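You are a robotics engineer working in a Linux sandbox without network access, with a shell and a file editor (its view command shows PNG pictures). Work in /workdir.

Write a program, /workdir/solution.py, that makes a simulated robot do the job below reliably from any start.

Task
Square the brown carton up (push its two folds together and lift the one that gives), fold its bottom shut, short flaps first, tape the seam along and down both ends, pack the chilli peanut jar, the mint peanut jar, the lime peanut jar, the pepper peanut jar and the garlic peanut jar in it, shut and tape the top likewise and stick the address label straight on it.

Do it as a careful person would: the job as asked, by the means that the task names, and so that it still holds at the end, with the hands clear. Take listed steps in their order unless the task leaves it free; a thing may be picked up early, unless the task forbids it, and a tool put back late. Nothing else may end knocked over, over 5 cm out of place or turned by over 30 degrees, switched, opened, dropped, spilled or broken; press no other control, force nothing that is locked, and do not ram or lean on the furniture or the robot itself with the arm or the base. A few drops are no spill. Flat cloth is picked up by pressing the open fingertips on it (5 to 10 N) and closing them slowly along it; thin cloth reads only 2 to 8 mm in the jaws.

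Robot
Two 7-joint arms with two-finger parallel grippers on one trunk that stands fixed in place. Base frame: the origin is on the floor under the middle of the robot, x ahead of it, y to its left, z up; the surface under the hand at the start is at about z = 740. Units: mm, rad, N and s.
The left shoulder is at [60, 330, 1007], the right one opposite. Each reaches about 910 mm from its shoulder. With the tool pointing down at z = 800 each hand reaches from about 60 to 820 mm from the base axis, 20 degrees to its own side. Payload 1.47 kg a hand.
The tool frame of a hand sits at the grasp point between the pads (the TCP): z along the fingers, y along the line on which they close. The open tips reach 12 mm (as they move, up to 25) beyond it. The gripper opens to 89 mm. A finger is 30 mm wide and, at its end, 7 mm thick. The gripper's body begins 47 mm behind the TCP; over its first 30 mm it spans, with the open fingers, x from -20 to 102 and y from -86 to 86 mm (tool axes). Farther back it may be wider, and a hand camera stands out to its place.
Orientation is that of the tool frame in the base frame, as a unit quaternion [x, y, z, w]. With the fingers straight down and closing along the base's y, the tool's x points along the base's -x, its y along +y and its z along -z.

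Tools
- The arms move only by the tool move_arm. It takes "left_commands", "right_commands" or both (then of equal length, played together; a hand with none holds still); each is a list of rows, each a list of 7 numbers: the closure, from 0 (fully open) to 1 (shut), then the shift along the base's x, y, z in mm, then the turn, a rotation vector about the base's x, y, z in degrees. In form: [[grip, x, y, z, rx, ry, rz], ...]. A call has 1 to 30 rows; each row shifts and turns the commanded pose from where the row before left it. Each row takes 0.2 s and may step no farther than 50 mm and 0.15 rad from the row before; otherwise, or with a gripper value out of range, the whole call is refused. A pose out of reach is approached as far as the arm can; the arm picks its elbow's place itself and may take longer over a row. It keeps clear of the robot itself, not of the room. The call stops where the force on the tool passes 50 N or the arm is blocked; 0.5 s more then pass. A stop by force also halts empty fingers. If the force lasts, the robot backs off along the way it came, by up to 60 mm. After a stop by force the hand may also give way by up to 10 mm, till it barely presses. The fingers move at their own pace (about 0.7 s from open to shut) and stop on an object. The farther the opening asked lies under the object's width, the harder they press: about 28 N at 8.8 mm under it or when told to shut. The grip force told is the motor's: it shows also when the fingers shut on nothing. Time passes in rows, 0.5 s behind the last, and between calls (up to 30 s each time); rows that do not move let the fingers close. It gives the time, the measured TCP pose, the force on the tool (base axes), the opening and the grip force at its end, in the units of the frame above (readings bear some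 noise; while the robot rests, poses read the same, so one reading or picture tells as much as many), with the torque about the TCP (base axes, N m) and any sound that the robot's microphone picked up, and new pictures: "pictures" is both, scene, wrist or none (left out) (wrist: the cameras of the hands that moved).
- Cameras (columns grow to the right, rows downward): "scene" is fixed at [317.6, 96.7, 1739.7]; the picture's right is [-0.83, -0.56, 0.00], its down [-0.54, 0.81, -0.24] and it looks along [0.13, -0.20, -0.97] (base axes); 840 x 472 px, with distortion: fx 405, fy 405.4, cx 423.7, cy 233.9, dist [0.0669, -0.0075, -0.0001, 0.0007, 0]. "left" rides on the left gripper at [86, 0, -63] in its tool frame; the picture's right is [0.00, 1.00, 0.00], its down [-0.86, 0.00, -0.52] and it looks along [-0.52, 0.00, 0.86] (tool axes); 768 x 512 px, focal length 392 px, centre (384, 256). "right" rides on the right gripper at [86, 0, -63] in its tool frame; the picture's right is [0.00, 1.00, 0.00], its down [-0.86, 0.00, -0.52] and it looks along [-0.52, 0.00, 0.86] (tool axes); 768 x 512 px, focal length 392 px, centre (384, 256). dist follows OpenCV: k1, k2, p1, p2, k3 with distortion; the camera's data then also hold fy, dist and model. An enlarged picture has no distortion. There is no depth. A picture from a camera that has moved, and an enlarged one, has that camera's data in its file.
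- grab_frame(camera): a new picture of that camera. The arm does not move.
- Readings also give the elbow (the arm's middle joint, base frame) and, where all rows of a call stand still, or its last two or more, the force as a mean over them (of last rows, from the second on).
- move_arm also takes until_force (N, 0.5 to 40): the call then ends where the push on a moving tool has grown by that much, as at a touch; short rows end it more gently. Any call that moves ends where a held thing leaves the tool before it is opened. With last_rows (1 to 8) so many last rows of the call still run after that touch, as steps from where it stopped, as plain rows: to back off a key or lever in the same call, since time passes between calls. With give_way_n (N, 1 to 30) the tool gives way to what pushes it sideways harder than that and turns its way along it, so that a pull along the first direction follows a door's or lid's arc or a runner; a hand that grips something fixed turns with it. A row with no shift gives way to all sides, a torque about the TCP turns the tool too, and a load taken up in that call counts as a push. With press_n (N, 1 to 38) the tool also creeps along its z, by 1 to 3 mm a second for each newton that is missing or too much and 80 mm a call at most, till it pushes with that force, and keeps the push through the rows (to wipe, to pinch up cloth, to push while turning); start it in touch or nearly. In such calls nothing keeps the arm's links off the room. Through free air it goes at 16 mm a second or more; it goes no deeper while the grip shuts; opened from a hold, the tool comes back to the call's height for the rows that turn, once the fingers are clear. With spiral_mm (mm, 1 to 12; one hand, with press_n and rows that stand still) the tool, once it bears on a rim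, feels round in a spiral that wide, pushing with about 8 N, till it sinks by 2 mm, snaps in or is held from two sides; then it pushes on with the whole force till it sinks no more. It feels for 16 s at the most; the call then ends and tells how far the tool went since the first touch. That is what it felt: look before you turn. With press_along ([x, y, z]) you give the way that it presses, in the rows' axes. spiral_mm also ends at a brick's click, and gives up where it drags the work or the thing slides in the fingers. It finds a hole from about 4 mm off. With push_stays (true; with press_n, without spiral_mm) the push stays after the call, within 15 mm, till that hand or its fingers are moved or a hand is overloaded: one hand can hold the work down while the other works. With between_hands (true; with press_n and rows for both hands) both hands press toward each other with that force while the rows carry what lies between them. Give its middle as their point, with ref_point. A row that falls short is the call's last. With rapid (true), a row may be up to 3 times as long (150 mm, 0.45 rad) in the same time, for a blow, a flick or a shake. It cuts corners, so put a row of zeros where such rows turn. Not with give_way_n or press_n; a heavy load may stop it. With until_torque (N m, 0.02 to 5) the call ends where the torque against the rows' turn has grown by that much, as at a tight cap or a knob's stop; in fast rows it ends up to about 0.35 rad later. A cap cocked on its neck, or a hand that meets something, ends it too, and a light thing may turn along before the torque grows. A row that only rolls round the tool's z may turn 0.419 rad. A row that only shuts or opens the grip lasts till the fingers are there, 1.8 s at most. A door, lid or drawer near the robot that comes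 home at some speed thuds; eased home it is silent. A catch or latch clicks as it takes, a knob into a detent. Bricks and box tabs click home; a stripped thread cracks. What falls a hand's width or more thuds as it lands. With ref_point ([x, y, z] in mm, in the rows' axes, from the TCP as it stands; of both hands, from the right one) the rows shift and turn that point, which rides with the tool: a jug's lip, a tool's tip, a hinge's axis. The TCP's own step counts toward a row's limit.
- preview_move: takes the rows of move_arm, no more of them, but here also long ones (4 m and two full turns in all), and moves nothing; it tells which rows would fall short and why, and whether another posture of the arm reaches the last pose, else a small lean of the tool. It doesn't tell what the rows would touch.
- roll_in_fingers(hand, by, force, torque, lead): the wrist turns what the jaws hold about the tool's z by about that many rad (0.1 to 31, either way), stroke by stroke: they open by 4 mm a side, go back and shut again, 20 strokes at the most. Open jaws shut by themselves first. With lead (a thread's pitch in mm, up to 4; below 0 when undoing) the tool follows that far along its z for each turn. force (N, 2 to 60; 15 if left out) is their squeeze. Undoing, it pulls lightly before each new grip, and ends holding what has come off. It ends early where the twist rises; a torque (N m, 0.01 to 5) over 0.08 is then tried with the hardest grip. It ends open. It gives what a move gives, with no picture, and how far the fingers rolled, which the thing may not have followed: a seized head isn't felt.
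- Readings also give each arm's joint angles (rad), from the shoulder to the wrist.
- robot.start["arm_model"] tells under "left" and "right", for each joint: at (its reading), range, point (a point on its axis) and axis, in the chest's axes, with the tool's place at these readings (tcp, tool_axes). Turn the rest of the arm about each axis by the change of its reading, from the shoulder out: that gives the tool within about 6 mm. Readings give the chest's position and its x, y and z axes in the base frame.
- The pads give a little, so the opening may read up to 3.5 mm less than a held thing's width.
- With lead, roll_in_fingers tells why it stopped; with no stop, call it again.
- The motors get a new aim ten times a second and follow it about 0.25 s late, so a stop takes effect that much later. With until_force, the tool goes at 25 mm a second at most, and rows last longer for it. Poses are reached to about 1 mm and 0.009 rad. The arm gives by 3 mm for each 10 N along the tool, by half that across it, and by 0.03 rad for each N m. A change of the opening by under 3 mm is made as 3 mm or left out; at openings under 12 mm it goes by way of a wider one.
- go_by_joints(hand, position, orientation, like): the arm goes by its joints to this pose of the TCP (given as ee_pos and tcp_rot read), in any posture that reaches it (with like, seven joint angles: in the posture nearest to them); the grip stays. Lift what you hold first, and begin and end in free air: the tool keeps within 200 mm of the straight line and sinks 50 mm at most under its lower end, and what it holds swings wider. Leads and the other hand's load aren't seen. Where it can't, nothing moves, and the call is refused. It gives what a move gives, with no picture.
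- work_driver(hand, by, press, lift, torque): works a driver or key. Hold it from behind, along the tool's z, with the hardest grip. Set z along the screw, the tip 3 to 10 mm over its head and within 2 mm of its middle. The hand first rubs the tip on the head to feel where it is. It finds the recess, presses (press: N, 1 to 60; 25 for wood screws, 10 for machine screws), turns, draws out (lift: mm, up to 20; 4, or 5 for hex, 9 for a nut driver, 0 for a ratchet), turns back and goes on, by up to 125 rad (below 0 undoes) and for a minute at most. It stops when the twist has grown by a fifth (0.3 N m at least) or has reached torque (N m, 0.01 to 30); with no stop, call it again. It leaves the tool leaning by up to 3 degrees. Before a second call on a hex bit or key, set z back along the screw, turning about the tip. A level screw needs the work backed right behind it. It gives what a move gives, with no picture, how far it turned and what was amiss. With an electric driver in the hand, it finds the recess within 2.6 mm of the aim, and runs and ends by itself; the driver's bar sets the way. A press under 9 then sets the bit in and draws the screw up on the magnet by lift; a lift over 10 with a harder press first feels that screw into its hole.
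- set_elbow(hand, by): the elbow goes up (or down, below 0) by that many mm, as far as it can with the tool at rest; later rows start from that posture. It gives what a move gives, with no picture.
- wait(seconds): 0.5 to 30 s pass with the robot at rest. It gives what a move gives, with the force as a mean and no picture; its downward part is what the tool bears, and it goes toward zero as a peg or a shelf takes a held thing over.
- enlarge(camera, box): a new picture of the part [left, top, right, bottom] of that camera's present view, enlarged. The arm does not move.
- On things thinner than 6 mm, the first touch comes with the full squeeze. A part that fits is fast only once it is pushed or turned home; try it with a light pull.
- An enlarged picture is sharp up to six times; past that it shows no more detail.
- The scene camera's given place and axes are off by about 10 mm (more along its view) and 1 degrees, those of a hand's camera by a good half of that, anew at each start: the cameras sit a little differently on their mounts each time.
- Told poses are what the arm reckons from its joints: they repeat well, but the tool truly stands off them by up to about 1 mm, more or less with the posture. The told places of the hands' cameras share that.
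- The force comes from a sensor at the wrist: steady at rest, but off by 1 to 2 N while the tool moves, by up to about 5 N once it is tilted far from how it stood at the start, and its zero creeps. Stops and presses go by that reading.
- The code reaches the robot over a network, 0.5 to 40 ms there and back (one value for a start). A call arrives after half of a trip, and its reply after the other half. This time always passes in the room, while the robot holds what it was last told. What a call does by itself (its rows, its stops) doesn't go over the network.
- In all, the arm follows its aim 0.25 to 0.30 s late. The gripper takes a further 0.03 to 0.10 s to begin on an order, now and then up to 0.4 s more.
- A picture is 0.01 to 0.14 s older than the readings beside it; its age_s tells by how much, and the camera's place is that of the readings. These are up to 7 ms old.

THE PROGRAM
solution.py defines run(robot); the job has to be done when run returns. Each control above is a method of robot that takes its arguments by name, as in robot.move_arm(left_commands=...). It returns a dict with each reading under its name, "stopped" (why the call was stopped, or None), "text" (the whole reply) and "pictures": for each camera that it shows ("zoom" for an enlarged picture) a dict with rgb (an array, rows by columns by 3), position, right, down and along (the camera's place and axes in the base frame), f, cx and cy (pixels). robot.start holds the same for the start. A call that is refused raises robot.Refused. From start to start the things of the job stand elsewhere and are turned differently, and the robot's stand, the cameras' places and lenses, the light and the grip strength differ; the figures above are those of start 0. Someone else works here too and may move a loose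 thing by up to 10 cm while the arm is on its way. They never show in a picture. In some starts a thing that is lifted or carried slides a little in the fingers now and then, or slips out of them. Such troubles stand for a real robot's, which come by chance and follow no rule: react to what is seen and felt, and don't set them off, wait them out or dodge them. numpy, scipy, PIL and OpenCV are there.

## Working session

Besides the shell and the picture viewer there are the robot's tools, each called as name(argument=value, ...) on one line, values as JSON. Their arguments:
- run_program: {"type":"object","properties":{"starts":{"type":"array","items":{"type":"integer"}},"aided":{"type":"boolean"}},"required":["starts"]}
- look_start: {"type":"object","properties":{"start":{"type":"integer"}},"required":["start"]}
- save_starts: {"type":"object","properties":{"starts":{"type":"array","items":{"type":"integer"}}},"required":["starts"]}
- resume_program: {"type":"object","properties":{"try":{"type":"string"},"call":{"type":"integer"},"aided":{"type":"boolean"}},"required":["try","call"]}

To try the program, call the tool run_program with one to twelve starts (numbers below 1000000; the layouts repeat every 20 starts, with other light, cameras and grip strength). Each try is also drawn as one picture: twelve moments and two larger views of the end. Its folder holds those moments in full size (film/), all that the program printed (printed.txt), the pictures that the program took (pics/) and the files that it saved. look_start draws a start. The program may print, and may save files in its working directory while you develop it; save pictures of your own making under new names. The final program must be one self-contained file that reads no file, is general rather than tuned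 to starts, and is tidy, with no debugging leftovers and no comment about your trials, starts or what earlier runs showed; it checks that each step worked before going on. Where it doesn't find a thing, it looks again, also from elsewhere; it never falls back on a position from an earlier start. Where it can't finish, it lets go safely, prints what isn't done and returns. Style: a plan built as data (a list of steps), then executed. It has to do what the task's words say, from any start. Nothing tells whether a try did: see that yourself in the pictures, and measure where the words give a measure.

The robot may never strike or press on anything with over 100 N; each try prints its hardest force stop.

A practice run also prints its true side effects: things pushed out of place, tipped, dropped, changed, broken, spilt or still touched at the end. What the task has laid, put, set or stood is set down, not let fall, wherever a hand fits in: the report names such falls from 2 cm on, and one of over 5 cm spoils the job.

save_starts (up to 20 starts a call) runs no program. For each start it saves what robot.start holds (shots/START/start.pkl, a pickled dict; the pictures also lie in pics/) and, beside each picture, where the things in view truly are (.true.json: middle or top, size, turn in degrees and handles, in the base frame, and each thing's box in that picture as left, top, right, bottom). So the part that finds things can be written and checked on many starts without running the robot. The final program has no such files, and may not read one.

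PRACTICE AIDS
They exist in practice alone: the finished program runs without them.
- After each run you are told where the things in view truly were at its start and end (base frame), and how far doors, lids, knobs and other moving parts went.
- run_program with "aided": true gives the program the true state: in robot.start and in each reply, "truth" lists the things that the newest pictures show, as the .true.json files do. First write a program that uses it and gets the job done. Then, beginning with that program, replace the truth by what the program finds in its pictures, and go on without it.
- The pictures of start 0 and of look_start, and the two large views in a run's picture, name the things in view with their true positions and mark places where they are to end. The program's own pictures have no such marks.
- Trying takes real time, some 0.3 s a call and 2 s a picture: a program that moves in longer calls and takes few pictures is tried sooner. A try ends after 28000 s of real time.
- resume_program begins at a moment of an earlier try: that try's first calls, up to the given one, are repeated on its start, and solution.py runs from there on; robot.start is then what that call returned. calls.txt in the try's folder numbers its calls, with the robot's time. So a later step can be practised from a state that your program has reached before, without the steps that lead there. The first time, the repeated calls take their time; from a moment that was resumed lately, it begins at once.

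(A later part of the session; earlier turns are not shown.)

```bash
cd /workdir && cat my/p2_a.py
```

```text
# ---------------------------------------------------------------- the carton

TABLE, BOARD = 740.0, 750.0
TABLE_EDGE, SIDE_WALL = 295.0, 495.0
JAR_RADIUS, LID_RADIUS, JAR_HEIGHT = 26.0, 23.3, 76.0
LONG, SHORT = 117.0, 96.5      # from the carton's middle to the hinges of its short and long flaps
FLAP = 97.0
BOTTOM_UP, UPRIGHT = TABLE + 193.5, TABLE + 98.0   # height of the upper hinges
FOLD_A, FOLD_C = 115.0, -305.0  # the outer folds of the flat carton, from the middle of its lower long wall
WORK = Frame((510, -148, 0), -42)   # where both hands and the tape gun can get at the carton
PACK = Frame((435, -140, 0), -70)   # where the left hand reaches both it and the jars

POSTURES = {
    'left looking': (0.15, -0.4, 0.3, 2.08, 0.12, 1.45, -2.55),
    'right looking': (0.4, -0.25, 0.1, 1.92, 0.02, 1.56, -2.55),
    'lift fold': (0.54, 0.27, 0.2, 1.77, -0.21, 1.21, 0.49),
    'push fold': (0.17, -0.19, -0.3, 2.35, -0.4, 0.91, 1.13),
    'left at flap': (0.2, 0.3, 0.7, 1.6, 0.2, 1.2, -1.5),
    'right at flap': (0.05, 0.0, 0.1, 1.9, 0.08, 1.2, -0.7),
    'right folding': (0.04, 0.17, 0.12, 1.8, 0.08, 1.1, 2.4),
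    'left at end': (0.7, -0.28, 0.3, 2.4, -1.4, 0.6, -0.5),
    'left at lying end': (0.4, 0.0, 0.5, 2.4, -2.3, 0.5, 0.0),
    'right at lying end': (-0.3, 0.3, 0.0, 2.1, 0.6, 1.2, -1.3),
    'right at end': (-0.3, 0.75, 0.11, 1.43, 0.8, 1.53, -1.58),
    'over jars': (0.15, -0.1, 0.45, 1.92, 0.05, 1.3, 0.05),
    'with label': (0.55, 0.45, 0.2, 2.2, 0.8, -0.75, 1.2),
    'at feeder': (0.4, 0.45, 0.0, 1.55, 0.4, 0.9, 2.0),
    'over label': (0.2, 0.05, 0.05, 1.9, 0.0, 1.2, 0.95),
    'over gun': (-0.3, -0.3, -0.25, 2.45, 0.2, 0.65, 2.4),
    'over fallen gun': (-0.4, 0.0, -0.1, 1.95, 0.0, 1.25, 0.0),
}

FLAT_CARTON = Shape('flat carton', [('brown', box((-146, 146), (-306, 114), (1, 8)))], 20)
GUN_ROLL = (130, 27)     # the middle of the tape roll, from the gun's handle
GUN = Shape('tape gun', [('red', box((-57.5, 69), (-10, 10), (-13, 13.5))), ('red', drum(*GUN_ROLL, 37, (26,)))], 14)
LABEL = Shape('address label', [('white', box((-57.5, 57.5), (-46, 46), (0,)))], 12)
LIDS = {name: Disc(name + ' jar', colour, LID_RADIUS, JAR_HEIGHT) for name, colour in
        dict(chilli='red', mint='green', lime='yellow', pepper='grey', garlic='purple').items()}
SURVEY = [  # for each hand: its place, its turn about the vertical and its lean
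    (((390, 160, 1080), 5, 0), ((400, -150, 1080), -5, 8)),
    (((480, 180, 1060), 15, 25), ((520, -260, 1040), -15, -5)),
    (((560, 60, 1060), 50, 5), ((560, -380, 1060), -45, 22)),
    (((620, 130, 1040), 95, 28), ((600, -330, 1050), -70, 0)),
    (((620, 110, 1060), 140, 5), ((620, -400, 1060), -120, 22)),
]


def standing(carton, top):
    """The squared carton, from the table up to a height over its upper hinges."""
    return Shape('carton', [('brown', box((-LONG - 2, LONG + 2), (-SHORT - 2, SHORT + 2), (TABLE - carton.origin[2], top), 5))], 20)


def survey(job):
    """Looks over the table from several sides, which calibrates the cameras, and finds the things."""
    arms, shots = job.arms, []
    stations = [{h: Pose(V(*p), rz(yaw) @ ry(lean) @ DOWN, JAWS) for h, (p, yaw, lean) in zip(HANDS, pair)} for pair in SURVEY]
    for h in HANDS:
        arms.swing(h, stations[0][h], POSTURES[h + ' looking'])
    for poses in stations:
        arms.go(**{h: [pose] for h, pose in poses.items()}, rest=2, pictures='wrist')
        shots.append(arms.reply['pictures'])
    views = {}
    for h in HANDS:
        pictures = [shot[h] for shot in shots]
        job.mounts[h] = calibrate(pictures, Pose(arms.place(h), arms.axes(h), JAWS))
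        job.casts[h] = colour_cast(pictures)
        views[h] = [View(p, job.mounts[h], job.casts[h]) for p in pictures]

    def spot(shape, hand, middle, reach, swing):
        frame, fit = shape.locate(views[hand][:4], Frame(middle, 0), reach, swing)
        return frame if fit > shape.least_fit else job.find(shape, Frame(middle, 0), hand, reach=reach, swing=swing)

    job.carton = spot(FLAT_CARTON, 'right', (480, -140, TABLE), 100, 40)
    job.gun = spot(GUN, 'right', (410, -540, TABLE + 29), 90, 30)
    job.label = spot(LABEL, 'left', (690, 100, TABLE + 75), 80, 40)
    job.jars = {name: spot(lid, 'left', (460, 130, BOARD), 160, 0) for name, lid in LIDS.items()}


def jars_moved(job):
    """Notes where the jars stand that are in view. Returns whether one of them is not where it was."""
    views, before = job.look('left'), dict(job.jars)
    for name, foot in before.items():
        seen, fit = LIDS[name].locate(views, foot, 110, 0)
        if fit > Disc.least_fit:
            job.jars[name] = seen
    return any(np.linalg.norm(job.jars[name].origin - foot.origin) > 7 for name, foot in before.items())


def gaps_to_jars(job, points, but=None):
    """How near the points come to each standing jar."""
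    offsets = [points - foot.origin for name, foot in job.jars.items() if name != but]
    return [np.maximum(np.hypot(d[:, 0], d[:, 1]) - JAR_RADIUS, d[:, 2] - JAR_HEIGHT).min() for d in offsets]


def free_lane(job, flat, left):
    """How far from the middle of the folds to work, so that the left hand clears the jars and the right one the tape roll."""
    x, y, _ = flat.local(job.gun.point(*GUN_ROLL, 0))

    def merit(lane):
        gaps = gaps_to_jars(job, hand_outline(left.shifted(lane * flat.R[:, 0])))
        return min(*gaps, np.hypot(x - lane, y - FOLD_C + 41) - 66, 10) - 0.01 * abs(lane)

    return max(range(-30, 31, 5), key=merit)


def open_carton(job):
    """Pushes the two folds together, lifts the one that gives and bends the tube past square, so that it stays open."""
    arms, flat, lane = job.arms, job.carton, 0

    def pusher(y, z, lean, edge=-15):
        return flat.hand((lane, y, z), rx(lean - 90) @ ACROSS, part=(edge, 0, tips(0)))

    def lifter(y, z, lean=12):
        return flat.hand((lane, y, z), rx(lean) @ AHEAD, part=(0, 6.5, tips(0)))

    def fold_c(angle):
        return FOLD_C + min(135, 220 * (1 - cos(angle)))

    def push(angle, squeeze):
        return pusher(fold_c(angle) - 1 + squeeze, np.interp(angle, [20, 40, 60, 90], [0.5, 4, 7, 14]),
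                      np.interp(angle, [35, 60, 90], [72, 88, 120]))

    def lift(angle, squeeze):
        arm = 230 - squeeze
        return lifter(fold_c(angle) + 193 + arm * cos(angle), 3 + arm * sin(angle) - np.interp(angle, [0, 50, 70], [9, 7, 8]),
                      np.interp(angle, [50, 90], [12, 2]))

    def top(angle, dz):
        return pusher(fold_c(90) + 135 + 230 * cos(angle), 5 + 230 * sin(angle) + dz, 122, 15)

    def beside_folds(*heights):
        return dict(left=[lifter(FOLD_A + 5, z + 0.5, 15) for z in heights], right=[pusher(FOLD_C - 12, z, 72) for z in heights])

    def over_folds(frame):
        nonlocal flat
        job.carton = flat = frame
        return beside_folds(105)

    def back_out(angle, trouble):
        back = range(angle, 0, -10)
        arms.go(left=[lift(a, along) for a in back], right=[push(a, 0) for a in back], step=10)
        arms.go(**beside_folds(12, 105), step=15)
        raise Missed(trouble)

    arms.go(left=[arms.aim['left'].opened(0)], right=[arms.aim['right'].opened(0)])
    arms.swing('left', lifter(FOLD_A + 14, 220), POSTURES['lift fold'])
    arms.swing('right', pusher(FOLD_C - 14, 220, 72), POSTURES['push fold'])
    job.carton = flat = job.close_in(FLAT_CARTON, flat, over_folds)
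    jars_moved(job)
    lane = free_lane(job, flat, lifter(FOLD_A + 5, 2, 15))
    print('   lane', lane, np.round(gaps_to_jars(job, hand_outline(lifter(FOLD_A + 5, 2, 15))), 1))  #dev
    arms.go(**beside_folds(105, 45), step=20)
    arms.tare(*HANDS)
    if arms.go(**beside_folds(2), step=5, until_force=6):
        back_out(0, 'something is in the way of the fingers')
    along = 7
    for _ in range(4):
        arms.go(left=[lift(2, along)], right=[push(2, along)], step=4, rest=2)
        missing = 18 - arms.force('left') @ flat.R[:, 1]
        show(arms, 'squeeze %.1f' % along, K=flat)
        if abs(missing) < 2:
            break
        along += np.clip(0.5 * missing, -4, 4)
    if missing > 6 and not DRY:
        back_out(0, 'the folds are not between the fingers')
    squeeze = along
    for angle in range(10, 91, 10):
        squeeze = np.interp(angle, [10, 40], [squeeze, 3])
        try:
            arms.go(left=[lift(angle - 5, along), lift(angle, along)], right=[push(angle - 5, squeeze), push(angle, squeeze)],
                    step=10, rest=1)
        except Failed:
            back_out(angle, 'the folds have jammed')
        show(arms, 'lift %d' % angle, K=flat)
        felt = arms.force('left') @ flat.R @ V(0, cos(angle), sin(angle))
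        if (felt < 1.5 or angle >= 40 and np.linalg.norm(arms.force('right')) > 20) and not DRY:
            back_out(angle, 'the fold does not rise')
        along += 0.5 * (np.interp(angle, [10, 30, 50, 70], [10, 5, 5, 6]) - felt)
    show(arms, 'along %.1f' % along, K=flat)

    aside = arms.aim['right'].shifted(flat.R @ V(0, -25, 15))
    arms.move('right', aside, aside.shifted(flat.R @ V(0, -25, 245)), top(90, 25), top(90, 9))
    arms.tare('right')
    arms.press('right', -UP, 5, tries=8)
    dz = arms.aim['right'].p[2] - top(90, 0).p[2]
    show(arms, 'top %.1f' % dz, K=flat)
    aside = arms.aim['left'].shifted(flat.R @ V(0, 30, 15))
    arms.move('left', aside, aside.shifted(flat.R @ V(0, 60, 0)))
    for angle in (100, 110, 120, 127, 115, 100, 91):
        arms.move('right', top(angle, dz), step=10, rest=1)
        dz += 0.25 * (arms.force('right')[2] - 5)
    show(arms, 'bent %.1f' % dz, K=flat)
    if arms.force('right')[2] < 2 and not DRY:
        raise Failed('the carton has not stayed open')
    job.carton = flat.shifted(0, fold_c(90) + 95, LONG + 1)


Clasp = namedtuple('Clasp', 'droop left right')    # how far the hands point down, and where their cameras face


def clasp(hand, middle, roll, half, style):
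    """A shut fingertip against one of two opposite walls; the walls face along the frame's y."""
    s, R = 1 if hand == 'left' else -1, getattr(style, hand)
    return middle.hand((0, s * half, 0), ry(roll) @ rx(s * (style.droop - 90)) @ R, part=(0, s * 6.5 * -R[1, 1], tips(0)))


def both_clasp(stations, half, style):
    return {h: [clasp(h, middle, roll, half, style) for middle, roll in stations] for h in HANDS}


def squeeze_walls(arms, middle, roll, half, style, force=7):
    """Closes both hands on two walls; returns the half distance at which they press with the force given."""
    arms.tare(*HANDS)
    for _ in range(6):
        arms.go(**both_clasp([(middle, roll)], half, style), step=4, rest=2)
        missing = force - (arms.force('left') - arms.force('right')) @ middle.R[:, 1] / 2
        show(arms, 'half %.1f' % half, K=middle)
        if abs(missing) < 1.2 or DRY:
            return half
        half -= np.clip(0.5 * missing, -3, 3)
    raise Failed('the carton is not between the hands')


def move_clasped(arms, middle, there, roll, turn, height, half, style):
    """Clasps the carton, lifts its middle to a height, rolls it by the turn on its way, sets it down and lets go."""
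    pressing = squeeze_walls(arms, middle, roll, half - 3, style)
    start, end = middle.at_height(height), there.at_height(height)
    way = [(start.toward(end, t), roll + turn * t) for t in (0, 0.5, 1)] + [(there.shifted(0, 0, 15), roll + turn)]
    arms.holds = dict.fromkeys(HANDS, 'carton')
    arms.go(**both_clasp(way, pressing, style), step=15, turn=4.5)
    arms.holds = dict.fromkeys(HANDS)
    arms.go(**both_clasp([(there, roll + turn)], pressing, style), step=5, rest=1)
    show(arms, 'down', K=there)
    arms.go(**both_clasp([(there, roll + turn)], half + 7, style), step=5)


def stand_carton(job):
    """Takes the lying tube between both hands, lays it straight ahead and stands it with its bottom flaps up."""
    arms, middle, style = job.arms, job.carton, Clasp(35, AHEAD, AHEAD)
    lying, upright = Frame((490, -175, middle.origin[2]), -3), Frame((490, -170, TABLE + 148), -18)
    arms.move('left', clasp('left', middle.shifted(0, 0, 60), 15, 130, style), clasp('left', middle, 15, 110, style))
    arms.move('left', clasp('left', middle, 15, SHORT + 2, style), step=4)
    above = arms.aim['right'].shifted(30 * UP)
    arms.move('right', above, above.shifted(middle.R @ V(0, -200, 0)),
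              clasp('right', middle.shifted(0, 0, 100), 15, 140, style), clasp('right', middle, 15, 112, style))
    move_clasped(arms, middle, lying, 15, 0, TABLE + 135, SHORT, style)
    arms.go(**both_clasp([(lying, -40)], SHORT + 7, style))
    move_clasped(arms, lying, upright, -40, 90, TABLE + 198, SHORT, style)
    arms.go(**both_clasp([(upright, 50)], 120, style), step=8)
    arms.go(**both_clasp([(upright.shifted(0, 0, 40), 10), (upright.shifted(0, 0, 190), -10)], 150, style))
    job.carton = upright.at_height(BOTTOM_UP)


def carry_carton(job, place):
    """Pinches both short flaps, which squares the carton, and takes it to the place given."""
    arms, shape = job.arms, standing(job.carton, FLAP)
    goal = place.at_height(job.carton.origin[2])

    def pinch(*stations):
        return {h: [frame.hand((u, 0, height), R, opening, part=(0, 0, 0)) for frame, height, opening in stations]
                for h, u, R in (('left', -LONG, rx(-22) @ ACROSS), ('right', LONG, rx(8) @ rz(180) @ ACROSS))}

    for h, (pose,) in pinch((job.carton, 190, 0)).items():
        arms.swing(h, pose, POSTURES[h + ' at flap'])
    for _ in range(3):
        carton = job.close_in(shape, job.carton, lambda frame: pinch((frame, 170, 56)))
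        arms.go(**pinch((carton, 130, 56), (carton, 76, 56)), step=20)
        arms.go(**pinch((carton, 76, 0)))
        show(arms, 'pinched', K=carton)
        if all(arms.opening(h) > 1.5 for h in HANDS) or DRY:
            arms.go(**pinch(*[(carton.toward(goal, t), 82, 0) for t in np.linspace(0, 1, 5)], (goal, 76, 0)), step=10, turn=3, rest=1)
            carton = goal
        show(arms, 'drawn', K=goal)
        arms.go(**pinch((carton, 76, 30)))
        arms.go(**pinch((carton, 130, 30), (carton, 170, 56)), rest=1)
        job.carton = job.find(shape, carton, *HANDS)
        if np.linalg.norm(job.carton.origin - goal.origin) < 14 and abs(job.carton.yaw - goal.yaw) < 6:
            return
    raise Failed('the carton is not at its place')


def on_flap(carton, hinge, inward, R, angle, radius, gap=0, shift=(0, 0, 0), opening=0):
    """The fingertips' end face on a flap that is folded in by the angle given, its middle that far from the hinge."""
    inward = V(*inward)
    along, normal = inward * sin(angle) + UP * cos(angle), UP * sin(angle) - inward * cos(angle)
    corner = min((R @ V(i * 15, j * 6.5, 0) for i in (1, -1) for j in (1, -1)), key=lambda p: p @ (normal - 0.05 * inward))
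    face = unit(np.cross(np.cross(along, normal), R[:, 2]))
    face *= np.sign(face @ (inward + UP))
    p = V(*hinge) + along * (radius + corner @ (face - along)) + normal * (2 + gap - corner @ normal) + V(*shift)
    return carton.hand(p, R, opening)


HOLD_U = -62


def fold_flaps(job):
    """Folds the short flaps, then the long ones. The left hand stays across the seam."""
    arms, carton = job.arms, job.carton

    def far_short(angle, gap=0, up=0, opening=0):
        R = rx(np.interp(angle, [52, 66, 85], [0, 14, 25])) @ ACROSS
        return on_flap(carton, (LONG, -14, 0), (-1, 0, 0), R, angle, 60, gap, (-0.76 * opening, 0, up), opening)

    def near_short(angle, gap=0, up=0):
        return on_flap(carton, (-LONG, 4, 0), (1, 0, 0), rx(-16) @ ry(-27) @ ACROSS, angle, 62, gap, (0, 0, up))

    def left_long(angle, gap=0, up=0, slide=0):
        R = rx(-35 * (1 - slide)) @ ry(-15 * slide) @ ACROSS
        return on_flap(carton, (HOLD_U - 10 * (1 - slide), SHORT, 3), (0, -1, 0), R, angle, 64, gap, (0, -32.5 * slide, up))

    def right_long(angle, gap=0, up=0):
        return on_flap(carton, (45, -SHORT, 3), (0, 1, 0), rx(25) @ ry(10) @ ACROSS, angle, 66, gap, (0, 0, up))

    arms.swing('right', far_short(0, 18, 100), POSTURES['right folding'])
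    arms.go(left=[near_short(0, 18, 65)], right=[far_short(0, 18, 65)])
    arms.go(left=[near_short(0, 15)], right=[far_short(0, 15)], step=20)
    arms.tare(*HANDS)
    for angles in (range(5, 46, 5), range(50, 91, 5)):
        arms.go(left=[near_short(a) for a in angles], right=[far_short(a) for a in angles], step=8, turn=4, rest=1)
        show(arms, 'short', K=carton)
    arms.go(left=[near_short(96)], right=[far_short(90, 2)] + [far_short(90, 3, 0, w) for w in range(12, 73, 10)]
            + [far_short(90, -3, 0, 72)], rest=1)
    show(arms, 'spread', K=carton)

    here = arms.aim['left']
    arms.move('left', here.shifted(carton.R @ V(-25, 10, 50)), here.shifted(carton.R @ V(-25, 40, 115)),
              left_long(0, 20, 60), left_long(0, 12))
    arms.move('left', *[left_long(a) for a in range(10, 81, 10)], step=8, rest=1)
    show(arms, 'left long', K=carton)
    here = arms.aim['right']
    arms.go(left=[left_long(80), left_long(80), left_long(90, -7)],
            right=[here.shifted(carton.R @ V(0, -20, 45)), here.shifted(carton.R @ V(0, -50, 130)),
                   right_long(0, 25, 60), right_long(0, 12)])
    arms.move('right', *[right_long(a) for a in range(10, 91, 10)], step=8, rest=1)
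    show(arms, 'right long', K=carton)
    arms.go(left=[left_long(90, 1, slide=t) for t in (0, 0.25, 0.5, 0.75, 1)] + [left_long(90, -7, slide=1)],
            right=[right_long(90, -5)], turn=5, rest=2)
    arms.press('left', -UP, 18)
    show(arms, 'held', K=carton)
    arms.move('right', right_long(90, 30), right_long(90, 30).shifted(carton.R @ V(30, -110, 110)))
    show(arms, 'right off', K=carton)
```

```bash
cd /workdir && cat my/p2_b.py my/p3_plan.py my/final.py
```

```text
# ---------------------------------------------------------------- the tape gun
# The gun's own axes, from its handle: x toward the head, y toward the roll, z up as it lies.

GUN_GRIP, GUN_LEAN = V(45, 0, 1), -33     # the TCP on the handle, and the hand's lean about the line on which it closes
GUN_HANDLE = 22.0                         # its width
TO_ROLLER, ROLLER_RADIUS = V(191.5, -33.5, 0), 12.0
ROLLER_END = Shape('roller', [('dark', drum(0, 0, ROLLER_RADIUS, (26,)) @ rx(90).T)], 6)
END_WALL, LID = 118.6, 5.0                # the outer faces, from the carton's middle and from its upper hinges
FAR, TOP, NEAR = (1, 0), (0, 1), (-1, 0)  # the outward normals (u, z) of the three faces that take tape


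def roller_at(carton, u, z, tilt, push=(0, 0), longer=0, lean=GUN_LEAN):
    """The pose that has the roller at u, z over the seam while the carton bears on it with the force given.

    With a positive tilt the gun's head points toward the far end.
    """
    gun = np.stack([V(sin(tilt), 0, -cos(tilt)), V(cos(tilt), 0, sin(tilt)), V(0, -1, 0)], 1)
    lever = gun @ (TO_ROLLER + V(longer, 0, 0))
    force, soft = V(push[0], 0, push[1]), unit(np.cross(lever, V(0, 1, 0)))
    give = 1.5 * (force @ soft) * soft + 0.55 * force
    return Pose(carton.point(*(V(u, 0, z) - give - lever)), carton.R @ gun @ ry(lean) @ DOWN, 0)


def over_gun(gun, up, opening, R=ry(GUN_LEAN) @ DOWN):
    return gun.hand(GUN_GRIP + up * UP, R, opening, part=(0, 0, 0))


def gun_way(carton):
    """The stations at which the gun is swung round low over the table, and then raised and turned upright."""
    stations = [((510, -560, TABLE + 100), rz(35)), ((550, -550, TABLE + 110), rz(125)),
                ((610, -480, carton.origin[2] + 170), rz(138) @ ry(30) @ rx(-45))]
    return [Pose(V(*p), R @ ry(GUN_LEAN) @ DOWN, 0) for p, R in stations] + [roller_at(carton, 150, 60, -30)]


def grasp_gun(arms, grip):
    """Brings the open fingers down to a pose at the gun's handle and shuts them."""
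    arms.move('right', grip.shifted(80 * UP), grip.shifted(15 * UP), step=25)
    arms.move('right', grip, step=5)
    arms.grasp('right', GUN.name, GUN_HANDLE)


def lay_gun(arms, grip):
    """Lowers the gun onto the table, lets go of it and lifts the hand."""
    arms.move('right', grip.opened(0).shifted(UP), step=8, rest=1)
    show(arms, 'gun down', ['right'])
    arms.release('right', grip.opening)
    arms.move('right', grip.shifted(40 * UP), grip.shifted(110 * UP), step=25, rest=1)


def bring_gun_home(job):
    """Looks over the table for the gun that has slipped out of the fingers, and lays it at its place."""
    arms, home = job.arms, job.gun_home
    middle = home.shifted(100, 0, 0)

    def grip(gun):
        turn = wrap(gun.yaw - bearing('right', gun.origin))
        return over_gun(gun, 0, 54, rz(np.clip(turn, -165, 165) - turn) @ AHEAD)

    def above(gun):
        arms.swing('right', grip(gun).shifted(250 * UP), POSTURES['over fallen gun'])
        return dict(right=[grip(gun).shifted(140 * UP)])

    for _ in range(5):
        with suppress(OutOfReach):
            arms.rise('right', TABLE + 300)
        arms.swing('right', eye_on(middle.origin, 430, 180, 10), POSTURES['over fallen gun'])
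        gun = job.find(GUN, middle, 'right', reach=240, swing=180)
        if np.linalg.norm(gun.origin - home.origin) < 20 and abs(wrap(gun.yaw - home.yaw)) < 6:
            job.gun, job.gun_home = Frame(gun.origin, wrap(gun.yaw)), None
            return
        with suppress(Missed):
            gun = job.close_in(GUN, gun, above)
            grasp_gun(arms, grip(gun))
            arms.shift('right', 70 * UP, step=8)
            towards = bearing('right', gun.origin)
            start = Frame(gun.origin, towards + np.clip(wrap(gun.yaw - towards), -165, 165))
            arms.move('right', *[over_gun(start.toward(home, t), 70, 0, AHEAD) for t in (0.25, 0.5, 0.75, 1)], step=25, turn=5.5)
            lay_gun(arms, grip(home))
    raise Failed('the tape gun cannot be laid at its place')


def take_gun(job):
    """Takes the gun by its handle and turns it upright over the carton."""
    arms = job.arms
    if job.gun_home:
        bring_gun_home(job)
    arms.swing('right', over_gun(job.gun, 200, 0), POSTURES['over gun'])
    gun = job.close_in(GUN, job.gun, lambda frame: dict(right=[over_gun(frame, 110, 54)]))
    grasp_gun(arms, over_gun(gun, 0, 54))
    job.gun_home = gun
    arms.move('right', over_gun(gun, 70, 0), step=8)
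    show(arms, 'gun', ['right'])
    arms.move('right', *gun_way(job.carton), step=25, turn=5.5)


def find_seam(view, carton):
    """The carton's frame, set on the thin dark line between its long flaps."""
    grey = cv2.GaussianBlur(view.rgb.mean(2), (0, 0), 1.2)
    line = np.minimum(1 - grey / (cv2.morphologyEx(grey, cv2.MORPH_CLOSE, np.ones((15, 15))) + 1), 0.4)
    seam, darkness = view.trace(line, carton.shifted(0, 0, 3.5), 20)
    print('   seam', carton.local(seam.origin), seam.yaw - carton.yaw, round(darkness, 3))  #dev
    if darkness < 0.12:
        raise Failed('the long flaps do not meet in a seam')
    return seam.at_height(carton.origin[2])


class Roller:
    """Rolls the gun over the carton's faces, and corrects its aim by what it sees and feels."""

    def __init__(self, job):
        self.job, self.arms, self.carton = job, job.arms, job.carton
        self.longer, self.lean, self.proud = 3.0, GUN_LEAN - 5.5, {FAR: -2.0, TOP: 0.0, NEAR: 0.0}

    def pose(self, face, at, force=0, gap=0, tilt=None):
        """The roller on a face, at a place u along the top or z down an end."""
        spot = V(at, LID) if face == TOP else V(face[0] * END_WALL, at)
        if tilt is None:
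            tilt = {FAR: -37, TOP: np.interp(at, [-END_WALL, -80, 0], [28, 15, 0]), NEAR: 73}[face]
        middle = spot + (ROLLER_RADIUS + gap + self.proud[face]) * V(*face)
        return roller_at(self.carton, *middle, tilt, force * V(*face), self.longer, self.lean)

    def hop(self, *poses):
        self.arms.move('right', *poses, step=14, turn=5)
        self.arms.tare('right')

    def sight(self):
        """Shows the roller to the left camera, over the seam, and learns how the gun sits in the fingers."""
        u, gap = 5, 18
        aimed = self.carton.shifted(u, 0, LID + ROLLER_RADIUS + gap)
        self.hop(self.pose(TOP, 60, gap=40, tilt=-20), self.pose(TOP, u, gap=gap, tilt=-15))
        for _ in range(5):
            view, = self.job.look('left')
            seen, fit = ROLLER_END.locate([view], aimed, 36, 0)
            eye, end = aimed.local(view.place), aimed.local(seen.point(0, -26, 0))
            _, v, z = eye + (end - eye) * eye[0] / (eye[0] - end[0]) + V(0, 26, 0)
            print('   roller', round(fit, 2), 'aside %.1f longer %.1f' % (v, -z))  #dev
            if DRY: return  #dev
            if fit < 0:
                break
            self.lean -= np.degrees(v / TO_ROLLER[0])
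            self.longer -= z
            if fit > 0.5 and np.hypot(v, z) < 4.5:
                return
            self.hop(self.pose(TOP, u, gap=gap, tilt=-15))
        raise Failed('the roller is not to be seen over the seam')

    def press(self, face, at, force):
        """Rolls to a place, and returns once the roller presses there."""
        for _ in range(8):
            self.arms.move('right', self.pose(face, at, force), step=6, turn=3, rest=1)
            felt = (self.arms.force('right') @ self.carton.R)[::2] @ face
            print('[%d] at %.0f felt %.1f longer %.1f' % (self.arms.robot.n, at, felt, self.longer), V(*self.proud.values()), self.arms.force('right') @ self.carton.R, self.arms.opening('right'), 'left', self.arms.force('left') @ self.carton.R)  #dev
            if DRY: self.arms.heard += 'rip'; return  #dev
            excess = np.clip((felt - force) * (1.2 if face == FAR else 0.5), -3.5, 4)
            if face == TOP:
                self.longer += excess
            else:
                self.proud[face] += excess
            if felt > 0.7 * force:
                return
        raise Failed('the roller does not meet the carton')

    def lay(self, face, *places, force=6.5):
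        """Rolls from place to place. Returns whether tape was heard to unwind on each stretch, and not to break."""
        whole = True
        for at in places:
            self.arms.heard = ''
            self.press(face, at, force)
            whole &= 'rip' in self.arms.heard and 'snap' not in self.arms.heard
        return whole

    def cut(self, leg):
        """Tips the gun until its blade is heard to cut the tape at the near end."""
        self.arms.heard = ''
        for z in (-leg, -47):
            self.arms.move('right', self.pose(NEAR, z, 4, tilt=55), step=5, turn=2.5)
            for tilt in (47, 44, 41, 38):
                self.arms.move('right', self.pose(NEAR, z, 4, tilt=tilt), step=5, turn=2.5, rest=1)
                show(self.arms, f'cut {tilt}', ['right'], K=self.carton)
                if 'snap' in self.arms.heard or DRY:
                    self.arms.move('right', self.pose(NEAR, z, gap=35, tilt=tilt), step=8)
                    return True
        self.arms.move('right', self.pose(NEAR, -leg, gap=35, tilt=45), step=8)
        return False


def brace(job):
    """Moves the left hand off the seam, and holds the carton down beside it."""
    arms, carton = job.arms, job.carton

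    def finger(z):
        return carton.hand((-40, 66, z), rx(-42) @ ACROSS, part=(-15, 0, tips(0)))

    if np.linalg.norm(arms.aim['left'].p - finger(0).p) > 25:
        arms.move('left', arms.aim['left'].shifted(20 * UP), finger(25), finger(8), step=15)
        arms.tare('left')
        arms.move('left', finger(-5), step=4, rest=2)
    arms.press('left', -UP, 22)


def tape_seam(job, leg):
    """Runs one strip up the far end, along the seam and down the near end, and cuts it off."""
    if not job.arms.holds['right']:
        take_gun(job)
    job.arms.press('left', -UP, 22)
    job.carton = find_seam(*job.look('left'), job.carton)
    roller = Roller(job)
    pose, edge = roller.pose, END_WALL - 12
    for _ in range(3):
        roller.sight()
        roller.hop(pose(TOP, 60, gap=30, tilt=-20), pose(TOP, END_WALL + 26, gap=25, tilt=-30), pose(FAR, -leg - 6, gap=12))
        roller.press(FAR, -leg - 6, 6)
        whole = roller.lay(FAR, -25, -3, force=6)
        roller.hop(pose(FAR, -3, gap=5), pose(FAR, LID + 22, tilt=-30), pose(TOP, edge, gap=8))
        roller.press(TOP, edge, 4.5)
        if not (whole & roller.lay(TOP, 80, 45)):
            continue
        brace(job)
        whole = roller.lay(TOP, 0, -45, -78, -edge)
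        roller.hop(pose(TOP, -edge, gap=6), pose(TOP, -END_WALL - 18, gap=3, tilt=50), pose(NEAR, -4, gap=9))
        roller.press(NEAR, -4, 6.5)
        whole &= roller.lay(NEAR, -leg)
        whole &= roller.cut(leg)
        roller.hop(roller_at(job.carton, -170, 50, 25), roller_at(job.carton, 0, 60, 0))
        if whole:
            job.look('left')  #dev
            return
    raise Failed('the tape does not lie in one piece along the seam')


def put_gun_back(job):
    """Takes the left hand off the carton, and lays the gun where it was."""
    arms, gun, carton = job.arms, job.gun_home, job.carton
    here = arms.aim['left']
    arms.move('left', here.shifted(20 * UP), here.shifted(V(-60, 130, 130)))
    try:
        arms.move('right', *gun_way(carton)[::-1], over_gun(gun, 70, 0), step=25, turn=5.5)
        lay_gun(arms, over_gun(gun, 0, 54))
        job.gun, job.gun_home = job.find(GUN, gun, 'right'), None
        arms.move('right', over_gun(gun, 240, 0))
    except Missed:
        bring_gun_home(job)
# ---------------------------------------------------------------- the plan

Step = namedtuple('Step', 'goal action arguments tries', defaults=((), 1))


def shut_and_tape(side, leg):
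    """The steps that shut one side; the tape reaches down each end by the leg."""
    return [Step('square the carton for shutting its ' + side, carry_carton, (WORK,)),
            Step('fold its %s shut' % side, fold_flaps),
            Step('take the tape gun', take_gun, tries=3),
            Step('tape its ' + side, tape_seam, (leg,), tries=3),
            Step('put the tape gun back', put_gun_back)]


PLAN = [
    Step('find the things', survey),
    Step('open the flat carton', open_carton, tries=3),
    Step('stand it bottom up', stand_carton),
    *shut_and_tape('bottom', 50),
    Step('turn it over', turn_over),
    Step('draw it near the jars', carry_carton, (PACK,)),
    Step('make room for packing', clear_for_packing),
    *[Step('pack the %s peanut jar' % name, pack_jar, (name,), tries=4) for name in SLOTS],
    *shut_and_tape('top', 38),
    Step('peel the address label off its feeder', take_label, tries=3),
    Step('stick it on the carton', stick_label),
    Step('rub it down', rub_label),
]


def perform(job, step):
    for left in range(step.tries, 0, -1):
        try:
            return step.action(job, *step.arguments)
        except Missed as trouble:
            if left == 1:
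                raise
            print('Trying again: %s.' % trouble)


def let_go(job):
    """Sets down what the hands hold, opens them and lifts them clear."""
    arms = job.arms

    def set_down():
        if arms.holds['right'] == GUN.name:
            arms.rise('right', job.carton.origin[2] + 230)
            return put_gun_back(job)
        busy = [h for h in HANDS if arms.holds[h]]
        if busy:
            arms.go(**{h: [arms.aim[h].shifted((TABLE + 30 - arms.aim[h].p[2]) * UP)] for h in busy}, step=5, until_force=4)

    def open_fingers():
        for h in HANDS:
            arms.release(h, arms.opening(h) + 12)

    def lift():
        arms.go(**{h: [arms.aim[h].shifted(V(0, s * 15, 0)), arms.aim[h].shifted(V(0, s * 15, 120))]
                   for h, s in zip(HANDS, (1, -1))}, step=10, until_force=8)

    for action in (set_down, open_fingers, lift):
        with suppress(Failed, job.robot.Refused):
            action()


def run(robot):
    job = Job(robot)
    for k, step in enumerate(PLAN):
        try:
            perform(job, step)
        except (Failed, robot.Refused) as trouble:
            print('Stopped: %s.' % trouble)
            let_go(job)
            print('Not done: %s.' % '; '.join(later.goal for later in PLAN[k:]))
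            return
    print('The carton is packed, taped and labelled.')
"""builds the final solution.py, without the development lines"""
import glob,re
parts=[open(f).read().strip('\n') for f in sorted(glob.glob('/workdir/my/p[0-3]_*.py'))]
s='\n\n\n'.join(parts)+'\n'
s=''.join(l for l in s.splitlines(True) if not l.rstrip().endswith('#dev') and not re.match(r'\s*(show|snap|joints|peek)\(',l))
s=s.replace(' and not DRY','').replace(' or DRY','')
assert 'DRY' not in s
compile(s,'solution.py','exec'); open('/workdir/solution.py','w').write(s); print(len(s.splitlines()),'lines')
```

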